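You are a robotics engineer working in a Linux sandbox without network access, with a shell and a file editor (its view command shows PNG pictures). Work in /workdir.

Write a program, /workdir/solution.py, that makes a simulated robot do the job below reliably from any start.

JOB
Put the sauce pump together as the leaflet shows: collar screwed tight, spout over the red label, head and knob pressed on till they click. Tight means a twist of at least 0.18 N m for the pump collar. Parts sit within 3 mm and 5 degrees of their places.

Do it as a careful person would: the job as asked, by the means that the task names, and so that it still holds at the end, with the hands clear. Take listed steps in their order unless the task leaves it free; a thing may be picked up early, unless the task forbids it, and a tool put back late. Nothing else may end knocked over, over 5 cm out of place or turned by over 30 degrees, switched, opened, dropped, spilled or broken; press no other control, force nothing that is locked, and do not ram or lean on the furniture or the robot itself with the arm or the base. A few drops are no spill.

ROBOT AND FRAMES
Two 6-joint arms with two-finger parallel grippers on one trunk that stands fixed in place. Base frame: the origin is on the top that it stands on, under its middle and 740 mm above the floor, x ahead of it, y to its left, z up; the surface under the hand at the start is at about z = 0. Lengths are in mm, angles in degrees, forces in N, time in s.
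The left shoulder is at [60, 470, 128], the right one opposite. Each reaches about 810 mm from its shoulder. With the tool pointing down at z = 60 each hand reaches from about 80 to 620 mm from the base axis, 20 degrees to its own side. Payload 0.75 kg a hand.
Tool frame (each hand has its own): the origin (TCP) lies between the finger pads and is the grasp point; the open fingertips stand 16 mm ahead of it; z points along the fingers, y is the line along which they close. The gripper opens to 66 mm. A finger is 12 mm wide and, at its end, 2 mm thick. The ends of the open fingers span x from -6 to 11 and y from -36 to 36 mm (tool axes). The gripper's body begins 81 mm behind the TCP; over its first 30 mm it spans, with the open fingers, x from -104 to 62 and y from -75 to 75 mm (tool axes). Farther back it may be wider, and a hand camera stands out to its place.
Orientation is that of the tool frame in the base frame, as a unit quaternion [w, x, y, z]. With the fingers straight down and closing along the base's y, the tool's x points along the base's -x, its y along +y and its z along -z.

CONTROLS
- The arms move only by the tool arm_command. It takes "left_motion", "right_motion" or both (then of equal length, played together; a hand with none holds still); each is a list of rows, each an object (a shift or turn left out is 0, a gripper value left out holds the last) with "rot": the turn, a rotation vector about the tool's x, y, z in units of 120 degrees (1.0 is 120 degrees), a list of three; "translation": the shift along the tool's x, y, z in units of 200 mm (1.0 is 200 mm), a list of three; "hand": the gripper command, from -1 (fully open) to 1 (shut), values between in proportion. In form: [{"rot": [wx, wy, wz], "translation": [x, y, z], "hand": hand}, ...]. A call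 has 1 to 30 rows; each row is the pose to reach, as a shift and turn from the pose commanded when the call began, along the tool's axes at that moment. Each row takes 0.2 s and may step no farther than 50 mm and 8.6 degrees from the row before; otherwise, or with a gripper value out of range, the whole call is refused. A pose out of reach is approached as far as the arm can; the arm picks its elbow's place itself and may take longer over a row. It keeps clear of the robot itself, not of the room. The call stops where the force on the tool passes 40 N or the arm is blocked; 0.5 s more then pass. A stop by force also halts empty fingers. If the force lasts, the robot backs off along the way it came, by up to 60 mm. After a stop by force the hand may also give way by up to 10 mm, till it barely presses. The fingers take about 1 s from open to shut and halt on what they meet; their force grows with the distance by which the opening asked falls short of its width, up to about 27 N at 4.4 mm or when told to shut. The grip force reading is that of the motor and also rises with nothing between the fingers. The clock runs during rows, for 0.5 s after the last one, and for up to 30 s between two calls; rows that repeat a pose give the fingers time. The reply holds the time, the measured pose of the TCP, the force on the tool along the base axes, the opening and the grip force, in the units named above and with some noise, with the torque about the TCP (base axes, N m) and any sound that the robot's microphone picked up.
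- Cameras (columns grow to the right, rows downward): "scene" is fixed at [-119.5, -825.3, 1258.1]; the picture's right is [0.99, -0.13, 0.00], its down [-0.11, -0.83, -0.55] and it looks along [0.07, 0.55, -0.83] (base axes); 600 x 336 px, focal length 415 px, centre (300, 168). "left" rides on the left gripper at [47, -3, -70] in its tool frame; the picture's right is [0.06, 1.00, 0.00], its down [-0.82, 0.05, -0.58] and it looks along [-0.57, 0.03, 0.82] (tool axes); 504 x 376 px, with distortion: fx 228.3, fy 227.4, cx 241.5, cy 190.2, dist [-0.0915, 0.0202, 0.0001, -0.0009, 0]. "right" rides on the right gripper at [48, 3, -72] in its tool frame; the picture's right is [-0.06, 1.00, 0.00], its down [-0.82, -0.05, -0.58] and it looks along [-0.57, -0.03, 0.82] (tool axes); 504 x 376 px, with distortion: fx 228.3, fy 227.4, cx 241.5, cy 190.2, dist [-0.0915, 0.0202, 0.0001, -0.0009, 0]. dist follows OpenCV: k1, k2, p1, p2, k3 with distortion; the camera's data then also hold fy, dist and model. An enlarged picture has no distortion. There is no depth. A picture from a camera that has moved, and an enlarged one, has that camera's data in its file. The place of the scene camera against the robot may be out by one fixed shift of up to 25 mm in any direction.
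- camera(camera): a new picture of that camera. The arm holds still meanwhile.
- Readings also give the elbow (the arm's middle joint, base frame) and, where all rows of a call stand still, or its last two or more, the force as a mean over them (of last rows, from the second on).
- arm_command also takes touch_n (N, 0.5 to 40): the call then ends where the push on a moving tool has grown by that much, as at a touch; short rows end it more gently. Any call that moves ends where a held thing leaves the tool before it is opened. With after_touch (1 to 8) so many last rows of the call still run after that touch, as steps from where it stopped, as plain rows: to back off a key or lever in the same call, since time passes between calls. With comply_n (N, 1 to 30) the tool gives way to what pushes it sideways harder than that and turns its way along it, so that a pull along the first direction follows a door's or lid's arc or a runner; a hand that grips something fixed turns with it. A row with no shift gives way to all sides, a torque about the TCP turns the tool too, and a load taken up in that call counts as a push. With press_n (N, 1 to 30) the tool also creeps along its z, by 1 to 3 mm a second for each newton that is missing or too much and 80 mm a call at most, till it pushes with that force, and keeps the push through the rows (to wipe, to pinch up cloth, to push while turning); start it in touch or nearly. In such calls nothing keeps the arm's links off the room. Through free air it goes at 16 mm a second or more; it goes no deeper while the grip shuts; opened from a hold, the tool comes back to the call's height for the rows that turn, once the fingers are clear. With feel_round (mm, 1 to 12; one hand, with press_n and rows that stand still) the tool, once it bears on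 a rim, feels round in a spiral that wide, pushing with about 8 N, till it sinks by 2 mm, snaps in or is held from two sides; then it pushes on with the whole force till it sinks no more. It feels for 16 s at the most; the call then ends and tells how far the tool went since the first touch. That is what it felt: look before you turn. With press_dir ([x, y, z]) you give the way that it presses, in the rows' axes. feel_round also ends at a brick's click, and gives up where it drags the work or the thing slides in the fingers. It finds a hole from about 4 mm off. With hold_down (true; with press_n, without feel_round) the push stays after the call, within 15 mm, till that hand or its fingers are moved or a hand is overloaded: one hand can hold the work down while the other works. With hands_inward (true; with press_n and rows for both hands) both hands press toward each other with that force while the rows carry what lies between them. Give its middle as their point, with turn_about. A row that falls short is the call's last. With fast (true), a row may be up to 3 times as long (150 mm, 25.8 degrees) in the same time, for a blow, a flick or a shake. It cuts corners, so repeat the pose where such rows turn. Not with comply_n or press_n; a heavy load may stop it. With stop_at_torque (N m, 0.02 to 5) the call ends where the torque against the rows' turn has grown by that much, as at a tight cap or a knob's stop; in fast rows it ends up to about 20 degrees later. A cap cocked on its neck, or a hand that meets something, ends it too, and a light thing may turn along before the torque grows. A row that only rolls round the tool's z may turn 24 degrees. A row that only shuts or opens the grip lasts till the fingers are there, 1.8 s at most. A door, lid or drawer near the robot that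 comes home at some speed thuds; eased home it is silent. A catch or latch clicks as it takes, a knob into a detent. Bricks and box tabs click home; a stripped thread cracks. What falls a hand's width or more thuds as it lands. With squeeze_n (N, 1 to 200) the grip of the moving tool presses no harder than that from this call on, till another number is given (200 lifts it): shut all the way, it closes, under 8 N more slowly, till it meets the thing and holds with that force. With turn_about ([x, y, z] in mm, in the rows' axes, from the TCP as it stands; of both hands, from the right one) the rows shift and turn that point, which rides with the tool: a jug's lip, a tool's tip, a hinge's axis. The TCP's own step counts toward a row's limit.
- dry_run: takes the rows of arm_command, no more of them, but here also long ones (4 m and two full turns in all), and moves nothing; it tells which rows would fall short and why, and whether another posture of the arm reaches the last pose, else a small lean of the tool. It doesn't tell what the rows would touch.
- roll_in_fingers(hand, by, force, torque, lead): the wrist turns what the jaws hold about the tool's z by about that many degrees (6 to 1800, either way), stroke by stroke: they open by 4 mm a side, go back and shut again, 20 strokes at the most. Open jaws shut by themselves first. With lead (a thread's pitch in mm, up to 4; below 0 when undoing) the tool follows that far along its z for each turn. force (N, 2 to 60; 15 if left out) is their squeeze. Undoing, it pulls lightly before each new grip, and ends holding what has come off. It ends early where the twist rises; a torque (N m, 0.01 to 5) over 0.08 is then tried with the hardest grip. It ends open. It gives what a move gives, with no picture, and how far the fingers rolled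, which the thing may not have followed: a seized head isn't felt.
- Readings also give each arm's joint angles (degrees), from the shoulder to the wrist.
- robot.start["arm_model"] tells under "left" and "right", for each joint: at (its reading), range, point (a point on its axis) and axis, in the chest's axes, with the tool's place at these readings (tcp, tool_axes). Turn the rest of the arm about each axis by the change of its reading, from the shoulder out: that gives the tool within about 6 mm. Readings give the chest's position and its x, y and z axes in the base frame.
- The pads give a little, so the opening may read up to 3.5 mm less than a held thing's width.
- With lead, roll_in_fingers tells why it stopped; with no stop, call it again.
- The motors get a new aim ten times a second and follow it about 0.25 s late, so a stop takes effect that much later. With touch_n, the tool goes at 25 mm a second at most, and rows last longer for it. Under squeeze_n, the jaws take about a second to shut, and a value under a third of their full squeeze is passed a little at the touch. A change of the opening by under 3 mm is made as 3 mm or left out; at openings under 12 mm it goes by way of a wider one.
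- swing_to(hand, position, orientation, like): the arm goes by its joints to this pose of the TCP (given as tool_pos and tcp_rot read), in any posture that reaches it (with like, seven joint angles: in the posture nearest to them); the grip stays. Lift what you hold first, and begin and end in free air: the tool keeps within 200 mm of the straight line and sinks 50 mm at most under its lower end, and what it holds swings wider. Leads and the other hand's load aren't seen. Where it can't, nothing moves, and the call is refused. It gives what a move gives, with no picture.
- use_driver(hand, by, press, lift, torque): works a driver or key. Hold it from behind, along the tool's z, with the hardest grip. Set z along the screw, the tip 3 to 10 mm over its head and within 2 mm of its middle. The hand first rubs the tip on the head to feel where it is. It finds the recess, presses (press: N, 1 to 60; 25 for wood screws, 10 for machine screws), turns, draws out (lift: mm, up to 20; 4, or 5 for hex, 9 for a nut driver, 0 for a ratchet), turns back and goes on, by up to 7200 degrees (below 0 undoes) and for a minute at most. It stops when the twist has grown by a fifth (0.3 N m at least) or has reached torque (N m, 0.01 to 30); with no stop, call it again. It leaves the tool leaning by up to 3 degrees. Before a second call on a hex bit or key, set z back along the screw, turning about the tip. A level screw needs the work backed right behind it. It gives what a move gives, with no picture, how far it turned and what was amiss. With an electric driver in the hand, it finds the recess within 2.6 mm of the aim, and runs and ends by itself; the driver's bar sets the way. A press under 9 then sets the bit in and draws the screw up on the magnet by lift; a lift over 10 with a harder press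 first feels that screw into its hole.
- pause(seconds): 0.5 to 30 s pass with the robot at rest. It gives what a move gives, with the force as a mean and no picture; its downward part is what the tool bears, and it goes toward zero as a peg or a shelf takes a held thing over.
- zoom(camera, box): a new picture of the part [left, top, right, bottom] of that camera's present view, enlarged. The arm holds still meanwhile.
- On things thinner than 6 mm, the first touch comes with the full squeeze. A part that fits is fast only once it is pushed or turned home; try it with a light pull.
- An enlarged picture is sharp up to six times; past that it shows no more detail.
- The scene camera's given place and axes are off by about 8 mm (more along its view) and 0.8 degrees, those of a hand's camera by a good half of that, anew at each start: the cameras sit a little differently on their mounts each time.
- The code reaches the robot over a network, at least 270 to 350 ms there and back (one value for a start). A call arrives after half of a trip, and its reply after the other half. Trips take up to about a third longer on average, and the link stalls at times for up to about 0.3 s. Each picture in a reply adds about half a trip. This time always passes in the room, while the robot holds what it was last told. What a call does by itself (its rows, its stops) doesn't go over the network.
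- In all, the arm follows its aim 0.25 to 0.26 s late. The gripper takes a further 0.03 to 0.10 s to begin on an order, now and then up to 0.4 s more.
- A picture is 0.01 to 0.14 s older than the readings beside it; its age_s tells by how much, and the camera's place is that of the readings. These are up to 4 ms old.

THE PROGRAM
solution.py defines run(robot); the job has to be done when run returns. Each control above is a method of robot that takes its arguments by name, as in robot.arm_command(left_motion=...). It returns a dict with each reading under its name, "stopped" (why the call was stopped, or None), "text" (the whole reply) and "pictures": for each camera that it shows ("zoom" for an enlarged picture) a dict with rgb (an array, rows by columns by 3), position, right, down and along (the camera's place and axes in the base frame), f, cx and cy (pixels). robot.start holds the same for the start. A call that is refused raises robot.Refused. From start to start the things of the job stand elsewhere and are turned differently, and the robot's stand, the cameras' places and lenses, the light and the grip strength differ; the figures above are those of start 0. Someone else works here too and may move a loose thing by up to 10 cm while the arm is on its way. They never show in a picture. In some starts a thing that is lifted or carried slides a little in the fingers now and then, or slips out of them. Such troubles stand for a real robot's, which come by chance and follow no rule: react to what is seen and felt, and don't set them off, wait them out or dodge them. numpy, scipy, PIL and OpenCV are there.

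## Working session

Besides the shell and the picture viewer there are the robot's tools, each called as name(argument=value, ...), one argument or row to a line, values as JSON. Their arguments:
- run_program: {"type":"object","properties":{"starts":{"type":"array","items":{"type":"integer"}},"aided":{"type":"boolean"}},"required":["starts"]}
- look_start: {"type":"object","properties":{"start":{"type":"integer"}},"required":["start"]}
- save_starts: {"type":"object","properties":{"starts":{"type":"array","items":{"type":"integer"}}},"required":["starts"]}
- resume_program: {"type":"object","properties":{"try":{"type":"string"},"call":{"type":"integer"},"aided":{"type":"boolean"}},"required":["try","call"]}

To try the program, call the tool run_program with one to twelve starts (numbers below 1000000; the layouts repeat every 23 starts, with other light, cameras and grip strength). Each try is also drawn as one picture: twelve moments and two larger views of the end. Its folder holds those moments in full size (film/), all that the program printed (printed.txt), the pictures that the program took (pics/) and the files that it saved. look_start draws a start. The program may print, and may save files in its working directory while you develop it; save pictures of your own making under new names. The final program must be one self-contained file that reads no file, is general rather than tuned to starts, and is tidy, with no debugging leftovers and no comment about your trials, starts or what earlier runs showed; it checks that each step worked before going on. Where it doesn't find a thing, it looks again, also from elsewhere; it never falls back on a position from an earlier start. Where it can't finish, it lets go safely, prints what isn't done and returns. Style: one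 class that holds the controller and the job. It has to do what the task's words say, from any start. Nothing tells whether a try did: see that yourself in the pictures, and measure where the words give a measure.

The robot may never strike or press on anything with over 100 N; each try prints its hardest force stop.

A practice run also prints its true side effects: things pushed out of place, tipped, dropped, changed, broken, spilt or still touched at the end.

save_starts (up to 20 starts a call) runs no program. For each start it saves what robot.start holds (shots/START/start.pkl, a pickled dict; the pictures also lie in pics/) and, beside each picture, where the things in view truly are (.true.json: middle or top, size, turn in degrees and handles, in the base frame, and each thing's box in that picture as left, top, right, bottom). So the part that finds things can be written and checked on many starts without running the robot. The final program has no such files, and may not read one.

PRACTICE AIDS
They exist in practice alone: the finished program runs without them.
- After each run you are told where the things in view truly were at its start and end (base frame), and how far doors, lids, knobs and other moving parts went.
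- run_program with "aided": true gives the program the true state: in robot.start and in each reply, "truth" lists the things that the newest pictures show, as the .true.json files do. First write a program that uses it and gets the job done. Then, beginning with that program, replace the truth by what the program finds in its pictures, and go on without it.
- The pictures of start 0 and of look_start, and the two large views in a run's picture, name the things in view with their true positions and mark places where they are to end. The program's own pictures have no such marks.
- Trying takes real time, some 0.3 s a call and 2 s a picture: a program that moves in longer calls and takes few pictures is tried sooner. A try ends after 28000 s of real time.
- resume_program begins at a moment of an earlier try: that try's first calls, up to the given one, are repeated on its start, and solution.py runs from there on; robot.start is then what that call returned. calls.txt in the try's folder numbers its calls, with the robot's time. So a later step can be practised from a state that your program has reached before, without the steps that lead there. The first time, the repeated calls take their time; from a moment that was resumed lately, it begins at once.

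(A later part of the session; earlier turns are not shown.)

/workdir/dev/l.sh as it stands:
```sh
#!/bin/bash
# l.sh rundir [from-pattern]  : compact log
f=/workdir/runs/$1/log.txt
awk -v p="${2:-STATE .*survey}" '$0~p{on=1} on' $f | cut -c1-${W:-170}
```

```bash
cd /workdir; python3 dev/s.py 041 | sed -E 's/(lid|cylinder|ball|spring|piston|collar|ring|head|knob) [LR] \([^)]*\) \S+ \S+; //g' | cut -c1-200; for d in runs/041_*; do echo $d $(grep -E "^  st a-" $d/log.txt | tail -9 | sed -E 's/.*st a(\S+) rel (\S+) crock (\S+) z (\S+).*M \[.*, (.*)\] gap (\S+) (.{0,4}).*/|\1 r\2 M\5 \7/; s/ \[\]//' ) ; done | cut -c6-230
```

```text
041_start101 cpu 184 mem 402 scr right -315 0.0; sp0.0; sp0.1; END
041_start107 cpu 185 mem 412 scr right -315 0.0; sp106.2; sp0.3; sp0.4; END
041_start108 cpu 177 mem 433 scr right -315 0.0; sp0.7; sp0.7; END
041_start109 cpu 194 mem 468 scr right -315 0.0; sp89.6; sp0.1; sp0.5; END
041_start111 cpu 183 mem 377 scr left -315 0.0; sp-0.6; sp-0.6; END
041_start115 cpu 211 mem 437 scr right -315 0.0; sp0.2; sp0.2; END
041_start122 cpu 188 mem 397 
   !! the spring would not go in  @305; scr right -315 0.0; sp1.3; sp1.2; END
041_start127 cpu 259 mem 450 
   !! no hand can take the ball where it lies  @232; 
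   !! no hand can take the ball where it lies  @259; 
   !! no hand can take the ball where it lies  @289; 
   !! no hand can take the ball where it lies  @321; 
   !! the spring is not where it was  @399; scr right -315 0.0; sp-0.2; sp0.3; END
041_start128 cpu 192 mem 440 scr left -315 0.0; sp-0.2; sp-0.2; END
041_start98 cpu 183 mem 374 scr left -315 0.0; sp0.0; sp0.1; END
041_start101 |-79 r-97 M0.06 |-158 r-176 M0.03 |-236 r105 M0.02 |-315 r26 M-0.04 |-79 r-51 M0.08 |-158 r-129 M0.18 |-236 r-135 M-0.4 stop |-3 r-136 M0.34 |-6 r-136 M0.6
041_start107 |-158 r-63 M-0.2 stop |-3 r-64 M0.46 |-6 r-65 M0.44 |-9 r-65 M0.38 |-12 r-65 M0.39 |-15 r-65 M0.2 |-18 r-65 M-0.04 |-21 r-66 M0.38 |-24 r-67 M0.65
041_start108 |-315 r-165 M0.05 |-79 r117 M0.1 |-158 r38 M0.01 |-236 r-41 M0.01 |-315 r-119 M0.15 |-79 r163 M0.07 |-158 r85 M-0.33 stop |-3 r83 M0.36 |-6 r82 M0.62
041_start109 |-79 r162 M0.04 |-158 r83 M0.07 |-236 r4 M0.0 |-315 r-75 M0.06 |-79 r-154 M0.08 |-158 r144 M-0.23 stop |-3 r144 M-0.06 |-6 r144 M0.42 |-9 r143 M0.52
041_start111 |-236 r62 M-0.04 |-315 r-16 M0.05 |-79 r-95 M0.0 |-158 r-173 M-0.29 stop |-3 r-172 M0.19 |-6 r-172 M0.12 |-9 r-173 M0.35 |-12 r-174 M0.48 |-15 r-176 M0.56
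041_start115 |-158 r41 M-0.2 stop |-3 r40 M0.18 |-6 r40 M0.3 |-9 r40 M0.28 |-12 r40 M0.24 |-15 r39 M0.15 |-18 r39 M-0.03 |-21 r39 M0.22 |-24 r38 M0.56
041_start122 |-158 r-21 M0.02 |-236 r-100 M0.13 |-315 r-179 M0.03 |-79 r103 M-0.05 |-158 r37 M-0.41 stop |-3 r38 M0.11 |-6 r38 M0.42 |-9 r36 M0.43 |-12 r35 M0.55
041_start127 |-158 r-53 M0.13 |-236 r-132 M-0.06 |-315 r150 M0.08 |-79 r71 M0.13 |-158 r7 M-0.42 stop |-3 r7 M0.43 |-6 r6 M0.17 |-9 r6 M0.41 |-12 r4 M0.57
041_start128 |-158 r22 M0.05 |-236 r-56 M-0.04 |-315 r-135 M0.09 |-79 r146 M0.04 |-158 r69 M-0.17 stop |-3 r69 M-0.01 |-6 r69 M0.32 |-9 r67 M0.27 |-12 r66 M0.68
041_start98 |-79 r57 M-0.03 |-158 r-21 M0.06 |-236 r-100 M0.1 |-315 r-179 M0.05 |-79 r102 M0.03 |-158 r26 M-0.25 stop |-3 r26 M0.5 |-6 r24 M0.47 |-9 r23 M0.54
```

```bash
cd /workdir; ls; wc -l src/*
```

```text
dev
pics
runs
shots
solution.py
src
start0
tmp
tools_mont.py
    86 src/a_geometry.py
   213 src/b_shapes.py
    98 src/c_parts.py
   305 src/d_vision.py
   142 src/e_arm.py
   288 src/m_motion.py
   449 src/n_looking.py
   166 src/o_planning.py
   264 src/p_handling.py
   151 src/q_job.py
  2162 total
```

```bash
cd /workdir; W=190 dev/l.sh 041_start127 | grep -n -i -E "ball|no hand" | head -80
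```

```text
6:  ERR ball [360.0, 158.0, 16.0] 33 [ 1.1 -2.  -0.5] 0
72:TROUBLE no hand can take the ball where it lies 
78:  fit 258 ball scene 0.26/0.17 40 moved [0.3 1.7 0.1 0.  0.  0. ] tilt 0.0 vs truth [ 61.6 271.1  -8.4] 33
79:  fit 259 ball scene 0.62/0.62 43 moved [-0.6  2.4  0.1  0.   0.   0. ] tilt 0.0 vs truth [ 4.6 -3.5 -0.4] 33
80:TROUBLE no hand can take the ball where it lies 
86:  fit 283 ball scene 0.23/0.15 40 moved [-0.3  1.3  0.1  0.   0.   0. ] tilt 0.0 vs truth [ 61.1 270.3  -8.4] 33
87:  fit 284 ball scene 0.62/0.62 43 moved [-0.6  2.3  0.1  0.   0.   0. ] tilt 0.0 vs truth [ 4.6 -3.4 -0.4] 33
88:  fit 289 ball left 0.70/0.70 120 moved [-0.3  1.   0.2  0.   0.   0. ] tilt 0.0 vs truth [ 4.2 -2.4 -0.3] 33
89:TROUBLE no hand can take the ball where it lies 
95:  fit 315 ball scene 0.27/0.19 40 moved [-0.1  0.4  0.   0.   0.   0. ] tilt 0.0 vs truth [ 61.3 270.   -8.5] 33
96:  fit 316 ball scene 0.69/0.69 40 moved [-0.5  2.4  0.1  0.   0.   0. ] tilt 0.0 vs truth [ 4.7 -3.3 -0.4] 33
97:  fit 321 ball left 0.66/0.66 120 moved [-0.4  0.9  0.4  0.   0.   0. ] tilt 0.0 vs truth [ 4.2 -2.4 -0.1] 33
98:TROUBLE no hand can take the ball where it lies 
104:  fit 347 ball scene 0.22/0.15 40 moved [-0.2  0.6  0.   0.   0.   0. ] tilt 0.0 vs truth [ 61.2 270.3  -8.5] 33
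105:  fit 348 ball scene 0.62/0.62 43 moved [-0.6  2.4  0.1  0.   0.   0. ] tilt 0.0 vs truth [ 4.6 -3.5 -0.4] 33
106:  fit 353 ball left 0.57/0.57 120 moved [-1.   0.5  0.4  0.   0.   0. ] tilt 0.0 vs truth [ 3.5 -2.9 -0.1] 33
107:  fit 355 ball left 0.57/0.57 128 moved [0.1 0.5 0.5 0.  0.  0. ] tilt 0.0 vs truth [ 3.4 -3.  -0. ] 33
108:grip ball left (15, 11.5, 3.5) 35 0.22 
109:  fit 360 ball left 0.69/0.69 112 moved [0.6 0.4 0.1 0.  0.  0. ] tilt 0.0 vs truth [ 4.2 -2.7 -0.4] 33
110:  fit 362 ball left 0.66/0.66 144 moved [ 0.  -0.   0.3  0.   0.   0. ] tilt 0.0 vs truth [ 4.2 -2.6 -0.2] 33
115:  fit 367 ball left 0.36/0.36 139 moved [ 0.1  0.2  0.3 -0.  -0.   0. ] tilt 0.7 vs truth [ 4.9 -1.6  0.6] 34
116:  fit 370 ball left 0.42/0.42 139 moved [ 0.  -0.1 -0.3  0.  -0.   0. ] tilt 0.5 vs truth [ 3.6 -1.4 -0.1] 34
118:  fit 374 ball left 0.39/0.39 139 moved [-0.   0.1 -0.   0.  -0.  -0. ] tilt 0.2 vs truth [ 2.6 -1.3 -0.4] 33
120:  fit 378 ball left 0.36/0.36 140 moved [ 0.1  0.1  0.1 -0.   0.  -0. ] tilt 0.2 vs truth [ 3.  -0.7 -0.7] 33
123:  fit 381 ball left 0.38/0.38 139 moved [-0.2  0.2  0.2  0.   0.   0. ] tilt 0.2 vs truth [ 2.3 -0.5 -0.3] 33
125:  fit 392 ball right 0.37/0.14 96 moved [ 0.1 -0.1  1.   0.   0.  -0. ] tilt 0.0 vs truth [ 3.3 -1.2  1. ] 17
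127:STATE 392_ball call 392
128:  TRUE ball ([185.0, 7.0, 42.0], [31.0, 52.0], 81.0, 17)
```

```bash
cd /workdir; cat src/o_planning.py src/p_handling.py
```

```text
    # ------------------------------------------------------------ planning

    def seat(self, name):
        """The pose in which a part is to end."""
        thing = PARTS[name]
        top = apply(self.places[thing.mate], Z * PARTS[thing.mate].hull[:, 2].max())
        return shift([*top[:2], thing.seat]) @ turn(Z * heading(self.places['crock'][:3, 0]))

    def ease(self, hand, poses):
        """Up to 1: how well an arm reaches these tool poses, one after the other; 0 or less if it doesn't."""
        postures = np.array([readings_for(self.arms[hand], T) for T in poses])
        if np.ptp(postures, axis=0).max() > 60:
            return 0
        return min(1, min(map(joint_margin, postures)) / 15) * (1 - np.abs(postures[0, [3, 5]]).sum() / 2500)

    def free(self, hand, T, obstacles, gap, enough, load=None):
        """From 0 to 1: the share of the room wanted that the arm has with its tool at T."""
        room = self.room(hand, readings_for(self.arms[hand], T), obstacles, gap, load, enough)
        return np.clip(room / enough + 1e-6, 0, 1)

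    def ease_of_taking(self, hand, name, T, gap, width):
        """How well the fingers, open by gap, get round a part of that width, and hold nothing else when they shut."""
        if T[2, 2] > -0.3 or apply(T, hand_balls(gap)[:, :3])[:, 2].min() < 0.5:
            return 0
        hover = T @ shift(-HOVER * Z)
        ease = self.ease(hand, [T, hover, shift(HOVER * Z) @ T])
        if ease <= 0 or self.free(hand, T, self.obstacles(), gap, 0.5) < 1:
            return 0
        for shut, obstacles in ((width - 2, self.obstacles(name)), (width + 5, self.obstacles())):
            if distances(apply(T, hand_balls(shut)[:, :3]), obstacles, 2).min() < 1.5:
                return 0
        return (ease * self.free(hand, shift(9 * Z) @ T, self.obstacles(name), gap, 9)
                * self.free(hand, hover, self.obstacles(), OPENING, 10))

    def ease_at_pump(self, hand, T, gap, rise=0):
        ease = self.ease(hand, [T, shift(Z * (rise + 30)) @ T])
        if ease <= 0 or self.free(hand, T, self.obstacles(*STEPS[1:]), gap, 1.5) < 1:
            return 0
        return ease * self.free(hand, T, self.obstacles('crock', *self.mounted), gap, 25) ** 0.5

    def depth_of_putting(self, name, T, gap):
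        """How far above its seat, where the tool is at T, a part must be let go to keep the fingers off the rest."""
        thing = PARTS[name]
        balls = moved_balls(T, np.vstack([hand_balls(gap + wider) for wider in (0, 4, 8, 12)]))
        pump = [(PARTS[n].shape, self.places[n]) for n in self.mounted]
        heights = np.arange(thing.loose, max(thing.entry, thing.loose + 10), 1.5) - thing.seat
        return next((high for high in heights if clearance(balls + [0, 0, high, 0], pump, 5) > 4), heights[-1])

    def ease_of_putting(self, hand, name, hold, spin, gap):
        """How well a part that lies so in the tool's axes can be put in, turned by spin from its seat."""
        thing = PARTS[name]
        T = self.seat(name) @ turn(Z * spin) @ inv(hold)
        lifted = max(thing.loose, thing.entry - 20) if name in SINKING else thing.loose
        awry = abs(wrap(spin)) / 180 * (thing.period == 360)
        ease = self.ease_at_pump(hand, shift(Z * (lifted - thing.seat)) @ T, gap, thing.entry - lifted)
        return ease * (1 - 0.2 * awry ** 0.3)

    @staticmethod
    def spins(name):
        return range(0, 360, 180 if name == 'lid' else 15)

    def grips_on(self, name):
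        """All ways of holding a part where it rests, the likeliest first; pose is the tool's in the part's axes."""
        thing, T = PARTS[name], self.places[name]
        grips = []
        for end in (T, T @ shift(2 * thing.middle) @ turn(180 * X))[:1 + (name == 'spring')]:
            for (rank, (height, width, *frame)), lean, shallow, spare, azimuth in itertools.product(
                    enumerate(thing.holds), range(-165, 181, 15), (0, 3.5), (20, 10), range(0, 360, 15)):
                pose = functools.reduce(np.matmul, [*frame, grip_pose(azimuth, lean, height, shallow)])
                down, slant = -(end[2, :3] @ pose[:3, 2]), angle_between(-Z, pose[:3, 2])
                if down > 0.3:
                    promise = (1 - min(slant, 120) / 200) * down ** 0.15 * 0.9 ** rank * (1 - shallow / 15) * (spare / 20) ** 0.3
                    if name in SINKING:
                        promise *= min(1, 0.3 + abs(lean + 29) / 40) / (1 + (lean > 45))
                    grips.append(SimpleNamespace(
                        promise=promise * self.whim() ** 0.5, part=end, pose=pose, width=width, slant=slant,
                        gap=min(width + spare, OPENING), kind=(lean, height, shallow, azimuth * bool(thing.period))))
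        return sorted(grips, key=lambda grip: -grip.promise)

    def choose_grip(self, name):
        """The hand and grip that can best take a part and put it in; none if there is no such grip."""
        def putting(hand, grip):
            if name in SINKING and grip.pose[2, 3] < 30 or grip.slant > 95:
                return 0
            return max(self.ease_of_putting(hand, name, inv(grip.pose), spin, grip.width + 10) for spin in self.spins(name))

        return self.best_grip(name, putting)

    def clear_spots(self, name):
        """Some places near the crock, with nothing known or seen about them, where a part can be set down."""
        if name == 'ball':
            return apply(self.places['board'], PERCHES[:1])
        view, crock = self.overview()[0], self.places['crock'][:3, 3]
        cells = cells_of(view, SPOTS)
        room = np.minimum(view.calm[cells] + 20, distances(SPOTS + 10 * Z, self.obstacles(name), 100))
        room *= view.unknown[cells] & in_frame(view, project(view, SPOTS))
        spots = SPOTS[room > PARTS[name].radius + 10]
        worth = room[room > PARTS[name].radius + 10] - norm(spots - crock, axis=1) / 4
        return spots[distinct(worth, spots, 70, 5)]

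    def resting_place(self, hand, name, hold, width, spots):
        """How well, and in what pose, a part that lies so in the tool's axes can be set down on one of the spots."""
        thing = PARTS[name]
        spins = [0] if thing.period else np.array([90, -90]) - heading(inv(hold)[:3, 1])
        best = (0, None)
        for rest, spin in itertools.product(thing.rests + thing.fallen, spins):
            promise = 0.6 + 0.4 * rest[2, 2]
            for (rank, spot), yaw in itertools.product(enumerate(spots), range(0, 360, 45)):
                if 0.8 * promise * 0.95 ** rank > best[0]:
                    T = shift(spot) @ turn(Z * yaw) @ rest @ turn(Z * spin)
                    ease = self.ease_of_taking(hand, name, shift(3 * Z) @ T @ inv(hold), width + 10, width)
                    worth = promise * 0.95 ** rank * ease
                    best = max(best, (worth * self.whim(), T), key=lambda option: option[0])
        return best

    def choose_grip_to_shift(self, name):
        """The hand and grip that can best set a part down elsewhere, as nearly upright as may be."""
        spots = self.clear_spots(name)
        return self.best_grip(name, lambda hand, grip: self.resting_place(hand, name, inv(grip.pose), grip.width, spots)[0])

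    def best_grip(self, name, use):
        """The hand and grip that can best take a part, where use rates from 0 to 1 what they can then do with it."""
        best, least, uses = None, 0.02, {}
        clutter = self.clutter[distances(self.clutter, self.obstacles(), 25) >= 25]
        for grip, hand in itertools.product(self.grips_on(name), HANDS):
            if 0.88 * grip.promise < least:
                break
            T = grip.part @ grip.pose
            taking = self.ease_of_taking(hand, name, T, grip.gap, grip.width)
            if grip.promise * taking > least:
                if (hand, grip.kind) not in uses:
                    uses[hand, grip.kind] = use(hand, grip)
                worth = grip.promise * taking * uses[hand, grip.kind] * headroom(T, grip.gap, clutter)
                if worth > least and self.reaches(hand, T @ shift(-HOVER * Z), T, shift(HOVER * Z) @ T, T):
                    best, least = SimpleNamespace(**vars(grip), hand=hand, taking=taking, worth=worth), worth
        return best

    def outlook(self, hand, name, T):
        """A free pose of the tool near T from which its camera sees a part well, past the one that it holds."""
        scale = max(1, PARTS[self.arms[hand].held].radius / 50) if self.arms[hand].held else 1
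        options = [(0, T)]
        for step in itertools.product((0, 25, 50, 100, -25, -50, -100, -160), (0, -30, 30, -70, 70), (0, 50)):
            step = scale * apply(turn(Z * (heading(T[:3, 1]) - 90)), step)
            there = shift(step) @ T
            if self.ease(hand, [there, T]) > 0.1 and self.free(hand, there, self.obstacles(), None, 14, self.load(hand)) == 1:
                options.append((self.shown(hand, there, name) / (1 + norm(step) / 300 / scale) * self.whim(), there))
        return max(options, key=lambda option: option[0])[1]

    def plan_stroke(self, name, point, facings, gap, angle):
        """The hand, and its pose in a part's axes, that can turn the part farthest toward an angle, and how far."""
        best = (0,)
        for lean in LEANS[:7]:
            for hand, facing in itertools.product(HANDS, facings):
                grips = [turn(Z * np.sign(angle) * a) @ tool_pose(point, facing, lean) @ shift(-PAD) for a in range(0, 360, 15)]
                eases = [self.ease_at_pump(hand, self.places[name] @ grip, gap) for grip in grips] * 2 + [0]
                for first in range(1 if PARTS[name].period else 24):
                    run = min(22, next(k for k, ease in enumerate(eases[first:]) if ease < 0.3))
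                    reach = min(abs(angle), 15 * (run - 1))
                    worth = reach * (1 - abs(lean) / 90) * max(eases[first], 0) ** 0.1
                    best = max(best, (worth, hand, grips[first], reach * np.sign(angle)), key=lambda option: option[0])
            if best[0] > 0.6 * min(abs(angle), 300):
                break
        if best[0] <= 0:
            raise Trouble(f'no hand can turn the {name}')
        return best[1:]

    # ------------------------------------------------------------ handling

    def see(self, hand, name, doubt):
        """Sees anew where a loose part is, thought to be about so far from its known place."""
        fit = self.examine_loose(hand, name, self.places[name], doubt)
        if fit.belief < SURE:
            raise Trouble(f'the {name} is not where it was', name)
        self.places[name] = fit.pose

    def move_pump(self, step, about):
        for name in ('crock', *self.mounted):
            self.places[name] = nudged(self.places[name], step, about)

    def see_pump(self, hand, name):
        """Sees anew where a part of the pump is; the rest moves with it."""
        T = self.places[name]
        top = shift(apply(T, Z * PARTS[name].hull[:, 2].max()))
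        fit = self.examine(hand, name, T, spread_in(top, [2.5, 2.5, 0.7], [0.4, 0.4, 1.5], T))
        if fit.score < SURE:
            raise Trouble(f'the {name} is not where it was', 'crock')
        self.move_pump(gap_between(top, fit.pose @ inv(T) @ top) * [1, 1, 0, 0, 0, name in ('crock', 'lid')], top[:3, 3])

    def see_hold(self, hand):
        """Sees how the part lies in the fingers; tells how far its foot was from where it was thought."""
        arm, tool = self.arms[hand], self.tool(hand)
        if arm.gap < 4:
            raise Trouble(f'the {arm.held} has slipped out')
        T = tool @ arm.hold
        turns = np.array([1, 2, 1.5]) * (arm.held != 'ball')
        fit = self.examine(hand, arm.held, T, spread_in(tool @ shift(PAD), [1, 0.4, 0.7], turns, T),
                           spread_in(tool @ shift(PAD), [4, 1, 4], 3 * turns, T))
        before = arm.hold
        if fit.score > 0.25:
            arm.hold = inv(self.tool(hand)) @ fit.pose
        return norm((arm.hold - before)[:3, 3])

    def hover(self, name, grip):
        """Takes the open hand to over a part and looks at it. Tells whether the grip is still good."""
        self.places[name] = grip.part
        self.go(grip.hand, grip.part @ grip.pose @ shift(-HOVER * Z))
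        self.set_gap(grip.hand, OPENING)
        self.see(grip.hand, name, 4)
        T = self.places[name] @ grip.pose
        return (norm(gap_between(grip.part @ grip.pose, T)) < 2.5
                or self.ease_of_taking(grip.hand, name, T, grip.gap, grip.width) > 0.5 * grip.taking)

    def take(self, name, grip):
        """Picks up a part over which the hand hovers."""
        hand, arm = grip.hand, self.arms[grip.hand]
        self.slide(hand, self.places[name] @ grip.pose @ shift(-25 * Z))
        self.see(hand, name, 1.5)
        self.set_gap(hand, grip.gap)
        T = self.places[name] @ grip.pose
        self.steer(hand, T @ shift(-25 * Z), 2)
        if not self.glide(hand, T, 5) or norm(gap_between(self.tool(hand), T)[:3]) > 8:
            self.slide(hand, T @ shift(-HOVER * Z))
            raise Trouble(f'something is in the way to the {name}', name)
        self.steer(hand, T, 1.5 if grip.gap > grip.width + 10 else 2.5)
        print('at grip', gap_between(self.tool(hand), T), file=LOG)
        self.set_gap(hand, 0)
        print('gap', arm.gap, grip.width, self.reply[hand + '_gripper_force'], file=LOG)
        if not -4 < arm.gap - grip.width < 2:
            self.back_off(hand, grip.gap)
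            raise Trouble(f'the fingers missed the {name}')
        arm.held, arm.hold = name, inv(self.tool(hand)) @ self.places.pop(name)
        arm.hold = shift(-Y * apply(arm.hold @ grip.pose, PAD)[1]) @ arm.hold
        self.slide(hand, shift(HOVER * Z) @ self.tool(hand))
        self.see_hold(hand)

    def set_down(self, hand):
        """Sets the held part down on a clear spot."""
        arm = self.arms[hand]
        name = arm.held
        worth, T = self.resting_place(hand, name, arm.hold, round(arm.gap) + 2, self.clear_spots(name))
        if worth <= 0:
            raise Trouble(f'there is no place to set the {name} down')
        print('set down', name, T[:3, 3], T[2, 2], worth, file=LOG)
        self.go(hand, shift(HOVER * Z) @ T @ inv(arm.hold))
        self.see_hold(hand)
        there = T @ inv(arm.hold)
        self.slide(hand, shift(8 * Z) @ there, 5)
        self.steer(hand, shift(8 * Z) @ there, 1.5)
        self.glide(hand, shift(-2 * Z) @ there, 2, touching=True)
        self.places[name], arm.held = T, None
        self.slide(hand, self.tool(hand), touching=True)
        self.back_off(hand, arm.gap + 12)

    def fetch(self, name):
        """Picks a part up with the hand that is to put it in, and tells that hand.

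        A part that lies badly for that is first set down elsewhere."""
        for _ in range(7):
            direct = self.choose_grip(name)
            grip = direct or self.choose_grip_to_shift(name)
            if not grip:
                raise Trouble(f'no hand can take the {name} where it lies', name)
            print('grip', name, grip.hand, grip.kind[:3], grip.gap, round(grip.worth, 2), '' if direct else 'SHIFT', file=LOG)
            if self.hover(name, grip):
                self.take(name, grip)
                if direct:
                    return grip.hand
                self.set_down(grip.hand)
        raise Trouble(f'no grip on the {name} holds good')

    def offer(self, hand):
        """Brings the held part to just over its mate; tells the tool's pose with the part seated."""
        arm = self.arms[hand]
        name, thing = arm.held, PARTS[arm.held]
        rise = thing.entry - thing.seat
        spin = max(self.spins(name), key=lambda spin: self.ease_of_putting(hand, name, arm.hold, spin, arm.gap))

        def over(height):
            return shift(Z * height) @ self.seat(name) @ turn(Z * spin) @ inv(arm.hold)

        clear = max(rise, self.places[thing.mate][2, 3] + PARTS[thing.mate].hull[:, 2].max() - thing.seat) + 20
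        self.go(hand, self.outlook(hand, thing.mate, over(clear)))
        self.see_hold(hand)
        self.see_pump(hand, thing.mate)
        self.go(hand, over(clear))
        self.see_hold(hand)
        for _ in range(3):
            self.slide(hand, over(rise + 7))
            self.steer(hand, over(rise + 7))
            if self.see_hold(hand) < 1.2:
                break
        self.slide(hand, over(rise + 3), 2)
        self.steer(hand, over(rise + 3), 1.2)
        return over(0)

    def put(self, hand):
        """Puts the held part on its mate and lets go. One that sticks part way is left there, never pulled."""
        arm = self.arms[hand]
        name, thing = arm.held, PARTS[arm.held]
        T = self.offer(hand)
        rise, end = thing.entry - thing.seat, thing.loose - thing.seat
        lowest = self.depth_of_putting(name, T, round(arm.gap)) if thing.mate == 'cylinder' or name in SINKING else end
        bottom = lowest - thing.push * (lowest == end)

        def stands():
            return (self.tool(hand) @ arm.hold)[2, 3] - thing.seat

        height = max(rise + 3, bottom + 1)
        while height > bottom:
            height = max(bottom, height - (6 if rise - height < 24 or height < lowest + 20 else 15))
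            there = shift(Z * height) @ T
            self.glide(hand, there, 3, touching=True)
            for _ in range(3):
                if stands() > 3 + max(height, lowest):
                    self.settle(hand, there, touching=True)
            self.note2(hand, there, f'h{height:.0f}')
            if stands() > 7 + max(height, lowest):
                break
        self.see_hold(hand)
        if stands() > max(thing.safe - thing.seat, (lowest + 3) * (name in INSIDE)):
            self.slide(hand, shift(Z * (rise + 25)) @ T, 5, touching=True)
            raise Trouble(f'the {name} would not go in')
        self.mount(name, self.tool(hand) @ arm.hold)
        arm.held = None
        self.slide(hand, self.tool(hand), touching=True)
        self.back_off(hand, arm.gap + (8 if name == 'ball' else 12))

    def spin_of(self, T):
        """How far an upright part at T is turned from the crock."""
        return wrap(heading(T[:3, 0]) - heading(self.places['crock'][:3, 0]))

    def press(self, name):
        """Presses a part straight down with the fingertips, harder and harder, till it clicks or is home."""
        height, gap = PARTS[name].face
        top = apply(self.places[name], Z * height)
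        options = [(self.ease_at_pump(hand, T, gap) * (1 - abs(lean) / 60) * self.whim(), hand, T)
                   for lean in LEANS[:5] for hand in HANDS for facing in range(0, 360, 30)
                   for T in [tool_pose(top, facing, lean) @ shift([-3.7 - 5 * np.sign(lean), 0, -16])]]
        worth, hand, T = max(options, key=lambda option: option[0])
        if worth <= 0:
            raise Trouble(f'no hand reaches the {name}')
        self.go(hand, shift(35 * Z) @ T)
        self.set_gap(hand, OPENING)
        self.see_pump(hand, name)
        aim = T = shift(apply(self.places[name], Z * height) - top) @ T
        home = T[2, 3] + PARTS[name].seat - self.places[name][2, 3]
        self.set_gap(hand, gap)
        self.slide(hand, shift(6 * Z) @ T, 5)
        self.steer(hand, shift(6 * Z) @ T, 1.2)
        self.clicked.discard(name)
        trim = np.zeros(6)
        while name not in self.clicked:
            lag, high = gap_between(aim, self.tool(hand)), self.tool(hand)[2, 3] - home
            if high < -4 or lag[2] > (45 if high > 3.5 - 2 * self.failures or name in CLICKING else 16):
                break
            trim = np.clip(trim - 0.6 * lag * [1, 1, 0, 1, 1, 0], -8, 8)
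            aim = shift(-3 * Z) @ aim
            moved = self.glide(hand, nudged(aim, trim), 3, touching=True)
            self.note2(hand, aim, f'press {aim[2, 3] - home:.0f}')
            if not moved:
                break
        self.places[name][2, 3] = PARTS[name].seat + max(0, self.tool(hand)[2, 3] - home)
        self.slide(hand, shift(30 * Z) @ T, 5, touching=True)

    def twist(self, hand, start, grip, angles, enough, **options):
        """Turns the held collar through these angles till it resists enough; tells whether it did.

        The hand presses on it meanwhile, so that the crock does not turn along."""
        most = 0
        for last, angle, limit in zip([0, *angles], angles, np.broadcast_to(enough, len(angles))):
            T = start @ shift(Z * (angle * PITCH / 360 - 12)) @ turn(Z * angle) @ grip
            free = self.swivel(hand, start[:3, 3], T, angle - last, 3, touching=True, **options)
            most = max(most, self.reply[hand + '_wrist_torque'][2])
            self.note2(hand, T, f'a{angle:.0f}')
            if not free or most > limit:
                return True
        return False

    def screw(self):
        """Screws the collar down, stroke by stroke, till it is seated, and then in small steps till it is tight."""
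        hand, grip, stroke = self.plan_stroke('collar', 16 * Z, [0], OPENING, -360)
        print('screw', hand, stroke, angle_between(-Z, grip[:3, 2]), file=LOG)
        self.go(hand, shift(35 * Z) @ self.places['collar'] @ grip)
        self.set_gap(hand, OPENING)
        self.see_pump(hand, 'collar')
        start, seated = self.places['collar'], False
        self.slide(hand, start @ grip, 5)
        for _ in range(int(-1500 / stroke) + 6):
            self.steer(hand, start @ grip, 1.2)
            self.set_gap(hand, 0)
            if seated:
                angles = np.arange(-3, max(stroke, -60) - 1, -3)
                if self.twist(hand, start, grip, angles, TIGHT + angles / 300):
                    return self.back_off(hand, OPENING)
                seated = False
            else:
                angles = np.linspace(0, stroke, int(-stroke / 80) + 2)[1:]
                seated = self.twist(hand, start, grip, angles, 0.28, stop_at_torque=0.2)
            self.set_gap(hand, OPENING)
            angle = (heading(self.tool(hand)[:3, 1]) - heading((start @ grip)[:3, 1]) - 20) % -360 + 20
            start[2, 3] = max(start[2, 3] + angle * PITCH / 360, PARTS['collar'].seat)
            self.swivel(hand, start[:3, 3], start @ grip, -angle)
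        self.back_off(hand, OPENING)
        raise Trouble('the collar does not come tight')

    def point_spout(self):
        """Turns the head by its spout till that points over the label."""
        for _ in range(6):
            hand = self.look_closely('head', 'lid', leans=(-20, 0))
            self.see_pump(hand, 'lid')
            T = self.places['head']
            fit = self.examine(hand, 'head', T, spread_in(T, 0.7, [0.4, 0.4, 4], T))
            if fit.score < SURE:
                raise Trouble('the head is not where it was')
            start = self.places['head'] = shift([*fit.pose[:2, 3], T[2, 3]]) @ turn(Z * heading(fit.pose[:3, 0]))
            angle = -self.spin_of(start)
            print('spout off', angle, file=LOG)
            if abs(angle) < 2:
                return
            hand, grip, stroke = self.plan_stroke('head', apply(SPOUT.frame, 35 * Z), [90, -90], 30, angle)
            self.go(hand, shift(40 * Z) @ start @ grip)
            self.set_gap(hand, 30)
            self.slide(hand, start @ grip, 5)
            self.set_gap(hand, 0)
            self.places['head'] = start @ turn(Z * stroke)
            self.swivel(hand, start[:3, 3], self.places['head'] @ grip, stroke)
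            self.steer(hand, self.places['head'] @ grip)
            self.back_off(hand, 30)
        raise Trouble('the spout would not stay over the label')
```

```bash
cd /workdir; cat src/q_job.py src/c_parts.py
```

```text
    # ------------------------------------------------------------ the job

    def inspect(self, name):
        """Sees whether a part, which may have slid down since, is on its mate; tells how far above its seat."""
        thing = PARTS[name]
        beneath = 'crock' if name == 'lid' else 'lid'
        hand = self.look_closely(name, beneath, axes=3, leans=(0, 20, 40))
        self.see_pump(hand, beneath)
        fall = max(0, self.places[name][2, 3] - thing.loose)
        fit = max((self.examine(hand, name, T, spread_in(T, [0.7, 0.7, 2.5], [0.5, 0.5, 2], T), spread_in(T, [3, 3, 6], 5, T))
                   for drop in np.linspace(fall, 0, int(fall / 7 + 1.5)) for T in [shift(-drop * Z) @ self.places[name]]),
                  key=lambda fit: fit.score)
        off = fit.pose[:3, 3] - self.seat(name)[:3, 3]
        print('inspect', name, off.round(1), round(angle_between(Z, fit.pose[:3, 2]), 1), file=LOG)
        if fit.score < SURE:
            raise Trouble(f'the {name} is not to be seen on the {thing.mate}', name if self.failures else None)
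        if norm(off[:2]) > 5 or angle_between(Z, fit.pose[:3, 2]) > 10 or name == 'lid' and off[2] > 2.5:
            self.mounted.remove(name)
            self.places[name] = fit.pose
            raise Trouble(f'the {name} does not sit on the {thing.mate}')
        self.places[name] = shift(Z * off[2]) @ self.seat(name) @ turn(Z * self.spin_of(fit.pose))
        return off[2]

    def look_down_bore(self, name):
        """Makes sure that a part is in the cylinder: it shows there, or else nowhere else."""
        mouth = self.seat('cylinder')[:3, 3] + Z * PARTS['cylinder'].face[0]
        for variety in (0, 1):
            hand = self.stand_off(mouth, 130, lambda hand, T: 1 + variety * self.rng.uniform(), [-20])
            self.places[name] = self.seat(name)
            if hand:
                self.see_pump(hand, 'cylinder')
                if self.examine(hand, name, self.places[name], spread_of([0.5, 0.5, 2], 0), ignoring=['lid']).score > GLIMPSE[name]:
                    return
        self.forget(name)
        self.find([name], 4)
        if name in self.places:
            raise Trouble(f'the {name} has fallen beside the cylinder')
        self.mount(name, self.seat(name))

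    def finish(self, name):
        """Brings a part that is on its mate home, and makes sure of it."""
        if name in INSIDE:
            return self.look_down_bore(name)
        high = self.inspect(name)
        if name == 'collar':
            self.screw()
            high = self.inspect(name)
        elif high > 1.5 and name != 'lid' or name in CLICKING and name not in self.clicked:
            self.press(name)
            high = self.inspect(name)
        if high > (3 if self.failures else 2.2):
            raise Trouble(f'the {name} is not home')
        if name in CLICKING and name not in self.clicked and self.failures < 2:
            raise Trouble(f'the {name} has not clicked')
        self.places[name][2, 3] = PARTS[name].seat
        if name in CLICKING:
            self.point_spout()

    def fit_in(self):
        """Does what is left to do for the part whose turn it is."""
        name = self.step
        if name not in self.mounted:
            hand = self.holder()
            if hand and self.failures in (3, 5):
                hand = self.set_down(hand)
            if not hand and name not in self.places:
                self.find([name], 10)
                if name not in self.places:
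                    self.dropped.add(name)
                    raise Trouble(f'the {name} is nowhere to be seen')
            self.put(hand or self.fetch(name))
        self.finish(name)

    def holder(self):
        return next((hand for hand, arm in self.arms.items() if arm.held), None)

    def forget(self, name):
        """Gives up the place of a part, so that it is looked for again."""
        self.last_seen[name] = self.places.pop(name)[:3, 3]
        if name in self.mounted:
            self.mounted.remove(name)

    def mount(self, name, T):
        """Notes that a part has been let go at T, over its mate."""
        self.places[name] = shift(Z * (T[2, 3] - PARTS[name].seat)) @ self.seat(name) @ turn(Z * self.spin_of(T))
        self.mounted.append(name)

    def lose_hold(self, hand):
        """Notes where a part that has slipped out of the fingers may be."""
        arm = self.arms[hand]
        name, T, arm.held = arm.held, self.tool(hand) @ arm.hold, None
        self.dropped.add(name)
        self.last_seen[name] = T[:3, 3]
        if norm((T - self.seat(name))[:2, 3]) < 6:
            self.mount(name, shift(Z * (PARTS[name].entry - T[2, 3])) @ T)
        self.set_gap(hand, OPENING)

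    def recover(self):
        """Brings the hands clear and what is known up to date after a step has gone wrong."""
        for hand, arm in self.arms.items():
            self.set_gap(hand, 0 if arm.held else min(arm.gap + 10, OPENING))
            if arm.held and arm.gap < 4:
                self.lose_hold(hand)
            if self.room(hand, arm.q, self.obstacles(), load=self.load(hand)) < 10:
                self.glide(hand, shift(30 * Z) @ self.tool(hand) if arm.held else self.tool(hand) @ shift(-40 * Z))
        lost = getattr(self.trouble, 'lost', None)
        if lost in STEPS and lost in self.places:
            self.forget(lost)
        if lost:
            self.find_bases_again()
        self.trouble = None

    def attempt(self, action, step=None):
        """Tries an action some times, setting right in between what has gone wrong. Tells whether it worked."""
        self.step = step
        for self.failures in range(8):
            try:
                if self.trouble:
                    self.recover()
                action()
                self.stage(step or action.__name__)
                return True
            except (Trouble, ValueError, self.robot.Refused) as error:
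                self.trouble = error
                print('TROUBLE', error, '' if isinstance(error, Trouble) else __import__('traceback').format_exc()[-900:], file=LOG)
                self.stage('trouble')
        print(f'Given up: {self.trouble}.')
        return False

    def survey(self):
        views = self.calibrate()
        self.find_bases_again()
        self.find_label(views)
        self.find(STEPS)
        self.find_bases_again()
        self.clutter = SPOTS[self.overview()[1] > 0.42]

    def clear_away(self):
        if self.holder():
            self.set_down(self.holder())
        for hand in HANDS:
            self.rest(hand)

    def run(self):
        to_do = list(STEPS)
        if self.attempt(self.survey):
            while to_do and self.attempt(self.fit_in, to_do[0]):
                del to_do[0]
        self.attempt(self.clear_away)
        print('Not done: ' + ', '.join(to_do) if to_do else 'The pump is put together.')
# ---------------------------------------------------------------- the things on the table

BLUE, RED, YELLOW, BLACK, PALE = range(5)
GREYS = (PALE, BLACK)
BOARD = 8.0


def part(shape, colours, share=0.7, period=0, lying=(), fallen=(), holds=(), seat=0, **details):
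    """A thing with its origin at the middle of its foot.

    share of it has one of the colours; it looks the same after a turn by period degrees (0: any);
    lying lists the directions in it that point up when it lies, fallen those that may after a fall;
    holds are its round places for the fingers, best first, as (height, width) and, off its axis, a frame."""
    hull = np.vstack([piece.points for piece in shape])
    middle = (hull.min(0) + hull.max(0)) / 2
    inside = np.random.default_rng(0).uniform(shape[0].points.min(0), shape[0].points.max(0), (3000, 3))

    def rest(up):
        T = swing(up, Z) @ shift(-middle)
        return shift(-Z * apply(T, hull)[:, 2].min()) @ T

    return SimpleNamespace(shape=shape, colours=colours, share=share, period=period, holds=holds, seat=seat,
                           rests=[rest(up) for up in (Z, *lying)], fallen=[rest(up) for up in fallen],
                           hull=hull, middle=middle, radius=norm(hull - middle, axis=1).max(),
                           inside=inside[within(shape[0], inside)][:100],
                           **{'bulk': shape, 'phases': [0], 'shiny': False, 'loose': seat, 'push': 4, **details})


def peg_board(hollow):
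    return [MAT] + [solid([(hollow * inner, BOARD), (outer, BOARD, 0.3), (outer, height, 0.5), (hollow * inner, height, 0.5)],
                          frame=shift([x, y, 0])) for x, y, outer, inner, height in SOCKETS]


MAT = solid([(0, 0), (12, 0), (12, BOARD, 0.5), (0, BOARD)], (88, 103))
SPOUT = tube([0, -13, 21.3], [0, -63.8, 19.2], 5.4, True)
SOCKETS = [(60, 70, 19.6, 16.8, 54), (0, 70, 15.8, 13.5, 27.5), (-62, 70, 8.2, 6.9, 30),
           (-62, -72, 7, 4, 17), (-62, 0, 6.8, 5.5, 18.5), (46, -10, 5, 3.8, 18.5)]
# A part goes on its mate. Over the table, its foot is at the height entry when they meet, at safe when it
# would stay by itself, at loose when it is let go, and at seat in the end; the hand aims lower than loose by push.
# face gives the height and the gap at which fingertips press on it.
PARTS = {
    'mat': part([MAT], [BLUE], 0.4, 180),
    'board': part(peg_board(True), [BLUE], period=360, bulk=peg_board(False)),
    'leaflet': part([solid([(0, 0), (2, 0), (2, 4), (0, 4)], (208, 146.5),
                           shift([0, -96.5, 0]) @ turn(63 * X) @ shift([0, 148.5, -4]))], [PALE], 0.6, 360),
    'crock': part([solid([(0, 0), (12, 0), (15.2, 3.5), (16, 119.6), (15.6, 120), (11, 120, 0.3),
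                          (10.6, 119.6, 0.3), (9.6, 6), (0, 6)], (59, 40))], [PALE], period=180),
    'lid': part([solid([(0, 8), (18.3, 8), (18.3, 11, 0.7), (0, 11)], (58.7, 39.7)),
                 solid([(16.5, 11), (21.9, 11, 0.3), (22.3, 27, 0.3), (20.4, 29, 0.5), (18, 29, 0.5),
                        (16.5, 27.2, 0.7)]),
                 solid([(0, 0), (7, 0), (9.5, 8), (0, 8)], (59, 40))],
                GREYS, 0.5, 180, holds=[(21, 44)], mate='crock', entry=120, safe=114.7, seat=112),
    'cylinder': part([solid([(0, 0), (7, 0), (16.1, 14.4), (16.1, 117.7), (19.5, 117.9, 0.3), (19.5, 128, 0.5),
                             (15, 128, 0.3), (13, 126, 0.7), (13, 30), (9, 30), (9, 14), (0, 11)])],
                     GREYS, lying=[X + 0.03 * Z], holds=[(127, 39), (124, 39), (104, 32), (88, 32), (64, 32)],
                     mate='lid', entry=141, safe=110, seat=23, loose=28, push=0, face=(128, 32)),
    'ball': part([mirror_ball(7.5)], GREYS, 0.4, holds=[(11.5, 15)], shiny=True,
                 mate='cylinder', entry=152, safe=157, seat=34.5, loose=154, push=0),
    'spring': part([coil(10.9, 0.72, 7.6, 62)], GREYS, 0.3, lying=[X], holds=[(54, 24), (44, 24), (34, 24)],
                   phases=(0, 90, 180, 270), shiny=True, mate='cylinder', entry=151, safe=132, seat=59, loose=108, push=0),
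    'piston': part([solid([(0, 0), (7, 0), (12.7, 8.2), (12.7, 25.5, 0.5), (7, 25.5, 0.2), (7, 73.2, 0.3),
                           (5.4, 74), (5.4, 83.6, 0.2), (3.7, 86, 0.3), (0, 86)])],
                   GREYS, lying=[X - 0.12 * Z], holds=[(64, 14), (54, 14), (44, 14), (16, 25)],
                   mate='cylinder', entry=151, safe=135, seat=115, face=(86, 0)),
    'collar': part([solid([(23.5, 0), (27, 0), (27, 24.4), (25.6, 26, 0.5), (7.6, 26, 0.7), (7.6, 22.4),
                           (23.5, 22.4)])],
                   [BLACK], fallen=[-Z, X], holds=[(15, 54), (22, 54), (10, 54)],
                   mate='piston', entry=179, safe=160, seat=129, loose=137),
    'ring': part([solid([(7.5, 0), (14, 0), (14, 14, 0.7), (9, 14, 0.3), (7.5, 12.4, 0.7)])],
                 [YELLOW], fallen=[X], holds=[(10.5, 28), (14, 28)],
                 mate='piston', entry=201, safe=193, seat=155, face=(14, 20)),
    'head': part([solid([(5.5, 0, 0.3), (12.9, 0, 0.3), (14, 0.8), (14, 29), (13.6, 30, 0.3), (5, 30), (5, 37.3),
                         (3.4, 39.3, 0.2), (0, 39.3), (0, 13), (5.5, 13)]),
                  SPOUT, tube([0, -65.7, 16.6], [0, -70.6, 7.2], 5.4)],
                 [BLACK], 0.4, 360, lying=[0.13 * Y + X, 0.13 * Y - X],
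                 holds=[(18, 28), (6, 28), (16, 11, SPOUT.frame), (28, 11, SPOUT.frame), (40, 11, SPOUT.frame)],
                 mate='piston', entry=201, safe=198, seat=188.5, loose=194, face=(30, 17)),
    'knob': part([solid([(0, 0), (17.4, 0), (19, 1.7), (19, 13.4, 0.3), (18.2, 14.4), (12.8, 18, 0.3), (0, 18)])],
                 [RED], fallen=[-Z, X], holds=[(10, 38), (14, 38), (6, 38)],
                 mate='head', entry=227.5, safe=225, seat=218.3, loose=222, face=(18, 12)),
}
# Where the ball may perch on the board's pegs.
PERCHES = np.array([(-62, -72, 15.5), (-62, 0, 18.5), (46, -10, 18.5)])
BASES = ('board', 'mat', 'crock')
STEPS = tuple(name for name, thing in PARTS.items() if hasattr(thing, 'mate'))
# The robot's leaning pole and the feet of its arms.
ROBOT = [solid([(0, 0), (50, 0), (50, 48), (42, 50), (42, 105), (0, 105)]), tube(95 * Z, [-155, 0, 570], 20),
         tube([-170, 0, 570], [-50, 0, 690], 50)]
for foot in (shift([60, -470, 0]), shift([60, 470, 0])):
    ROBOT += [solid([(0, 0), (104, 0), (104, 20), (0, 20)], frame=foot),
              solid([(0, 0), (74, 0), (66, 90), (55, 160), (0, 160)], frame=foot),
              solid([(0, 0), (20, 0), (20, 45), (0, 45)], (35, 35), foot @ shift([-115, 0, 0]))]


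def on_table(points):
    """Whether these points lie over the part of the table, askew to the robot, that it works on."""
    along, across = points[..., 0] + points[..., 1], points[..., 0] - points[..., 1]
    return (np.abs(across) < 560) & (-720 < along) & (along < 1000)
```

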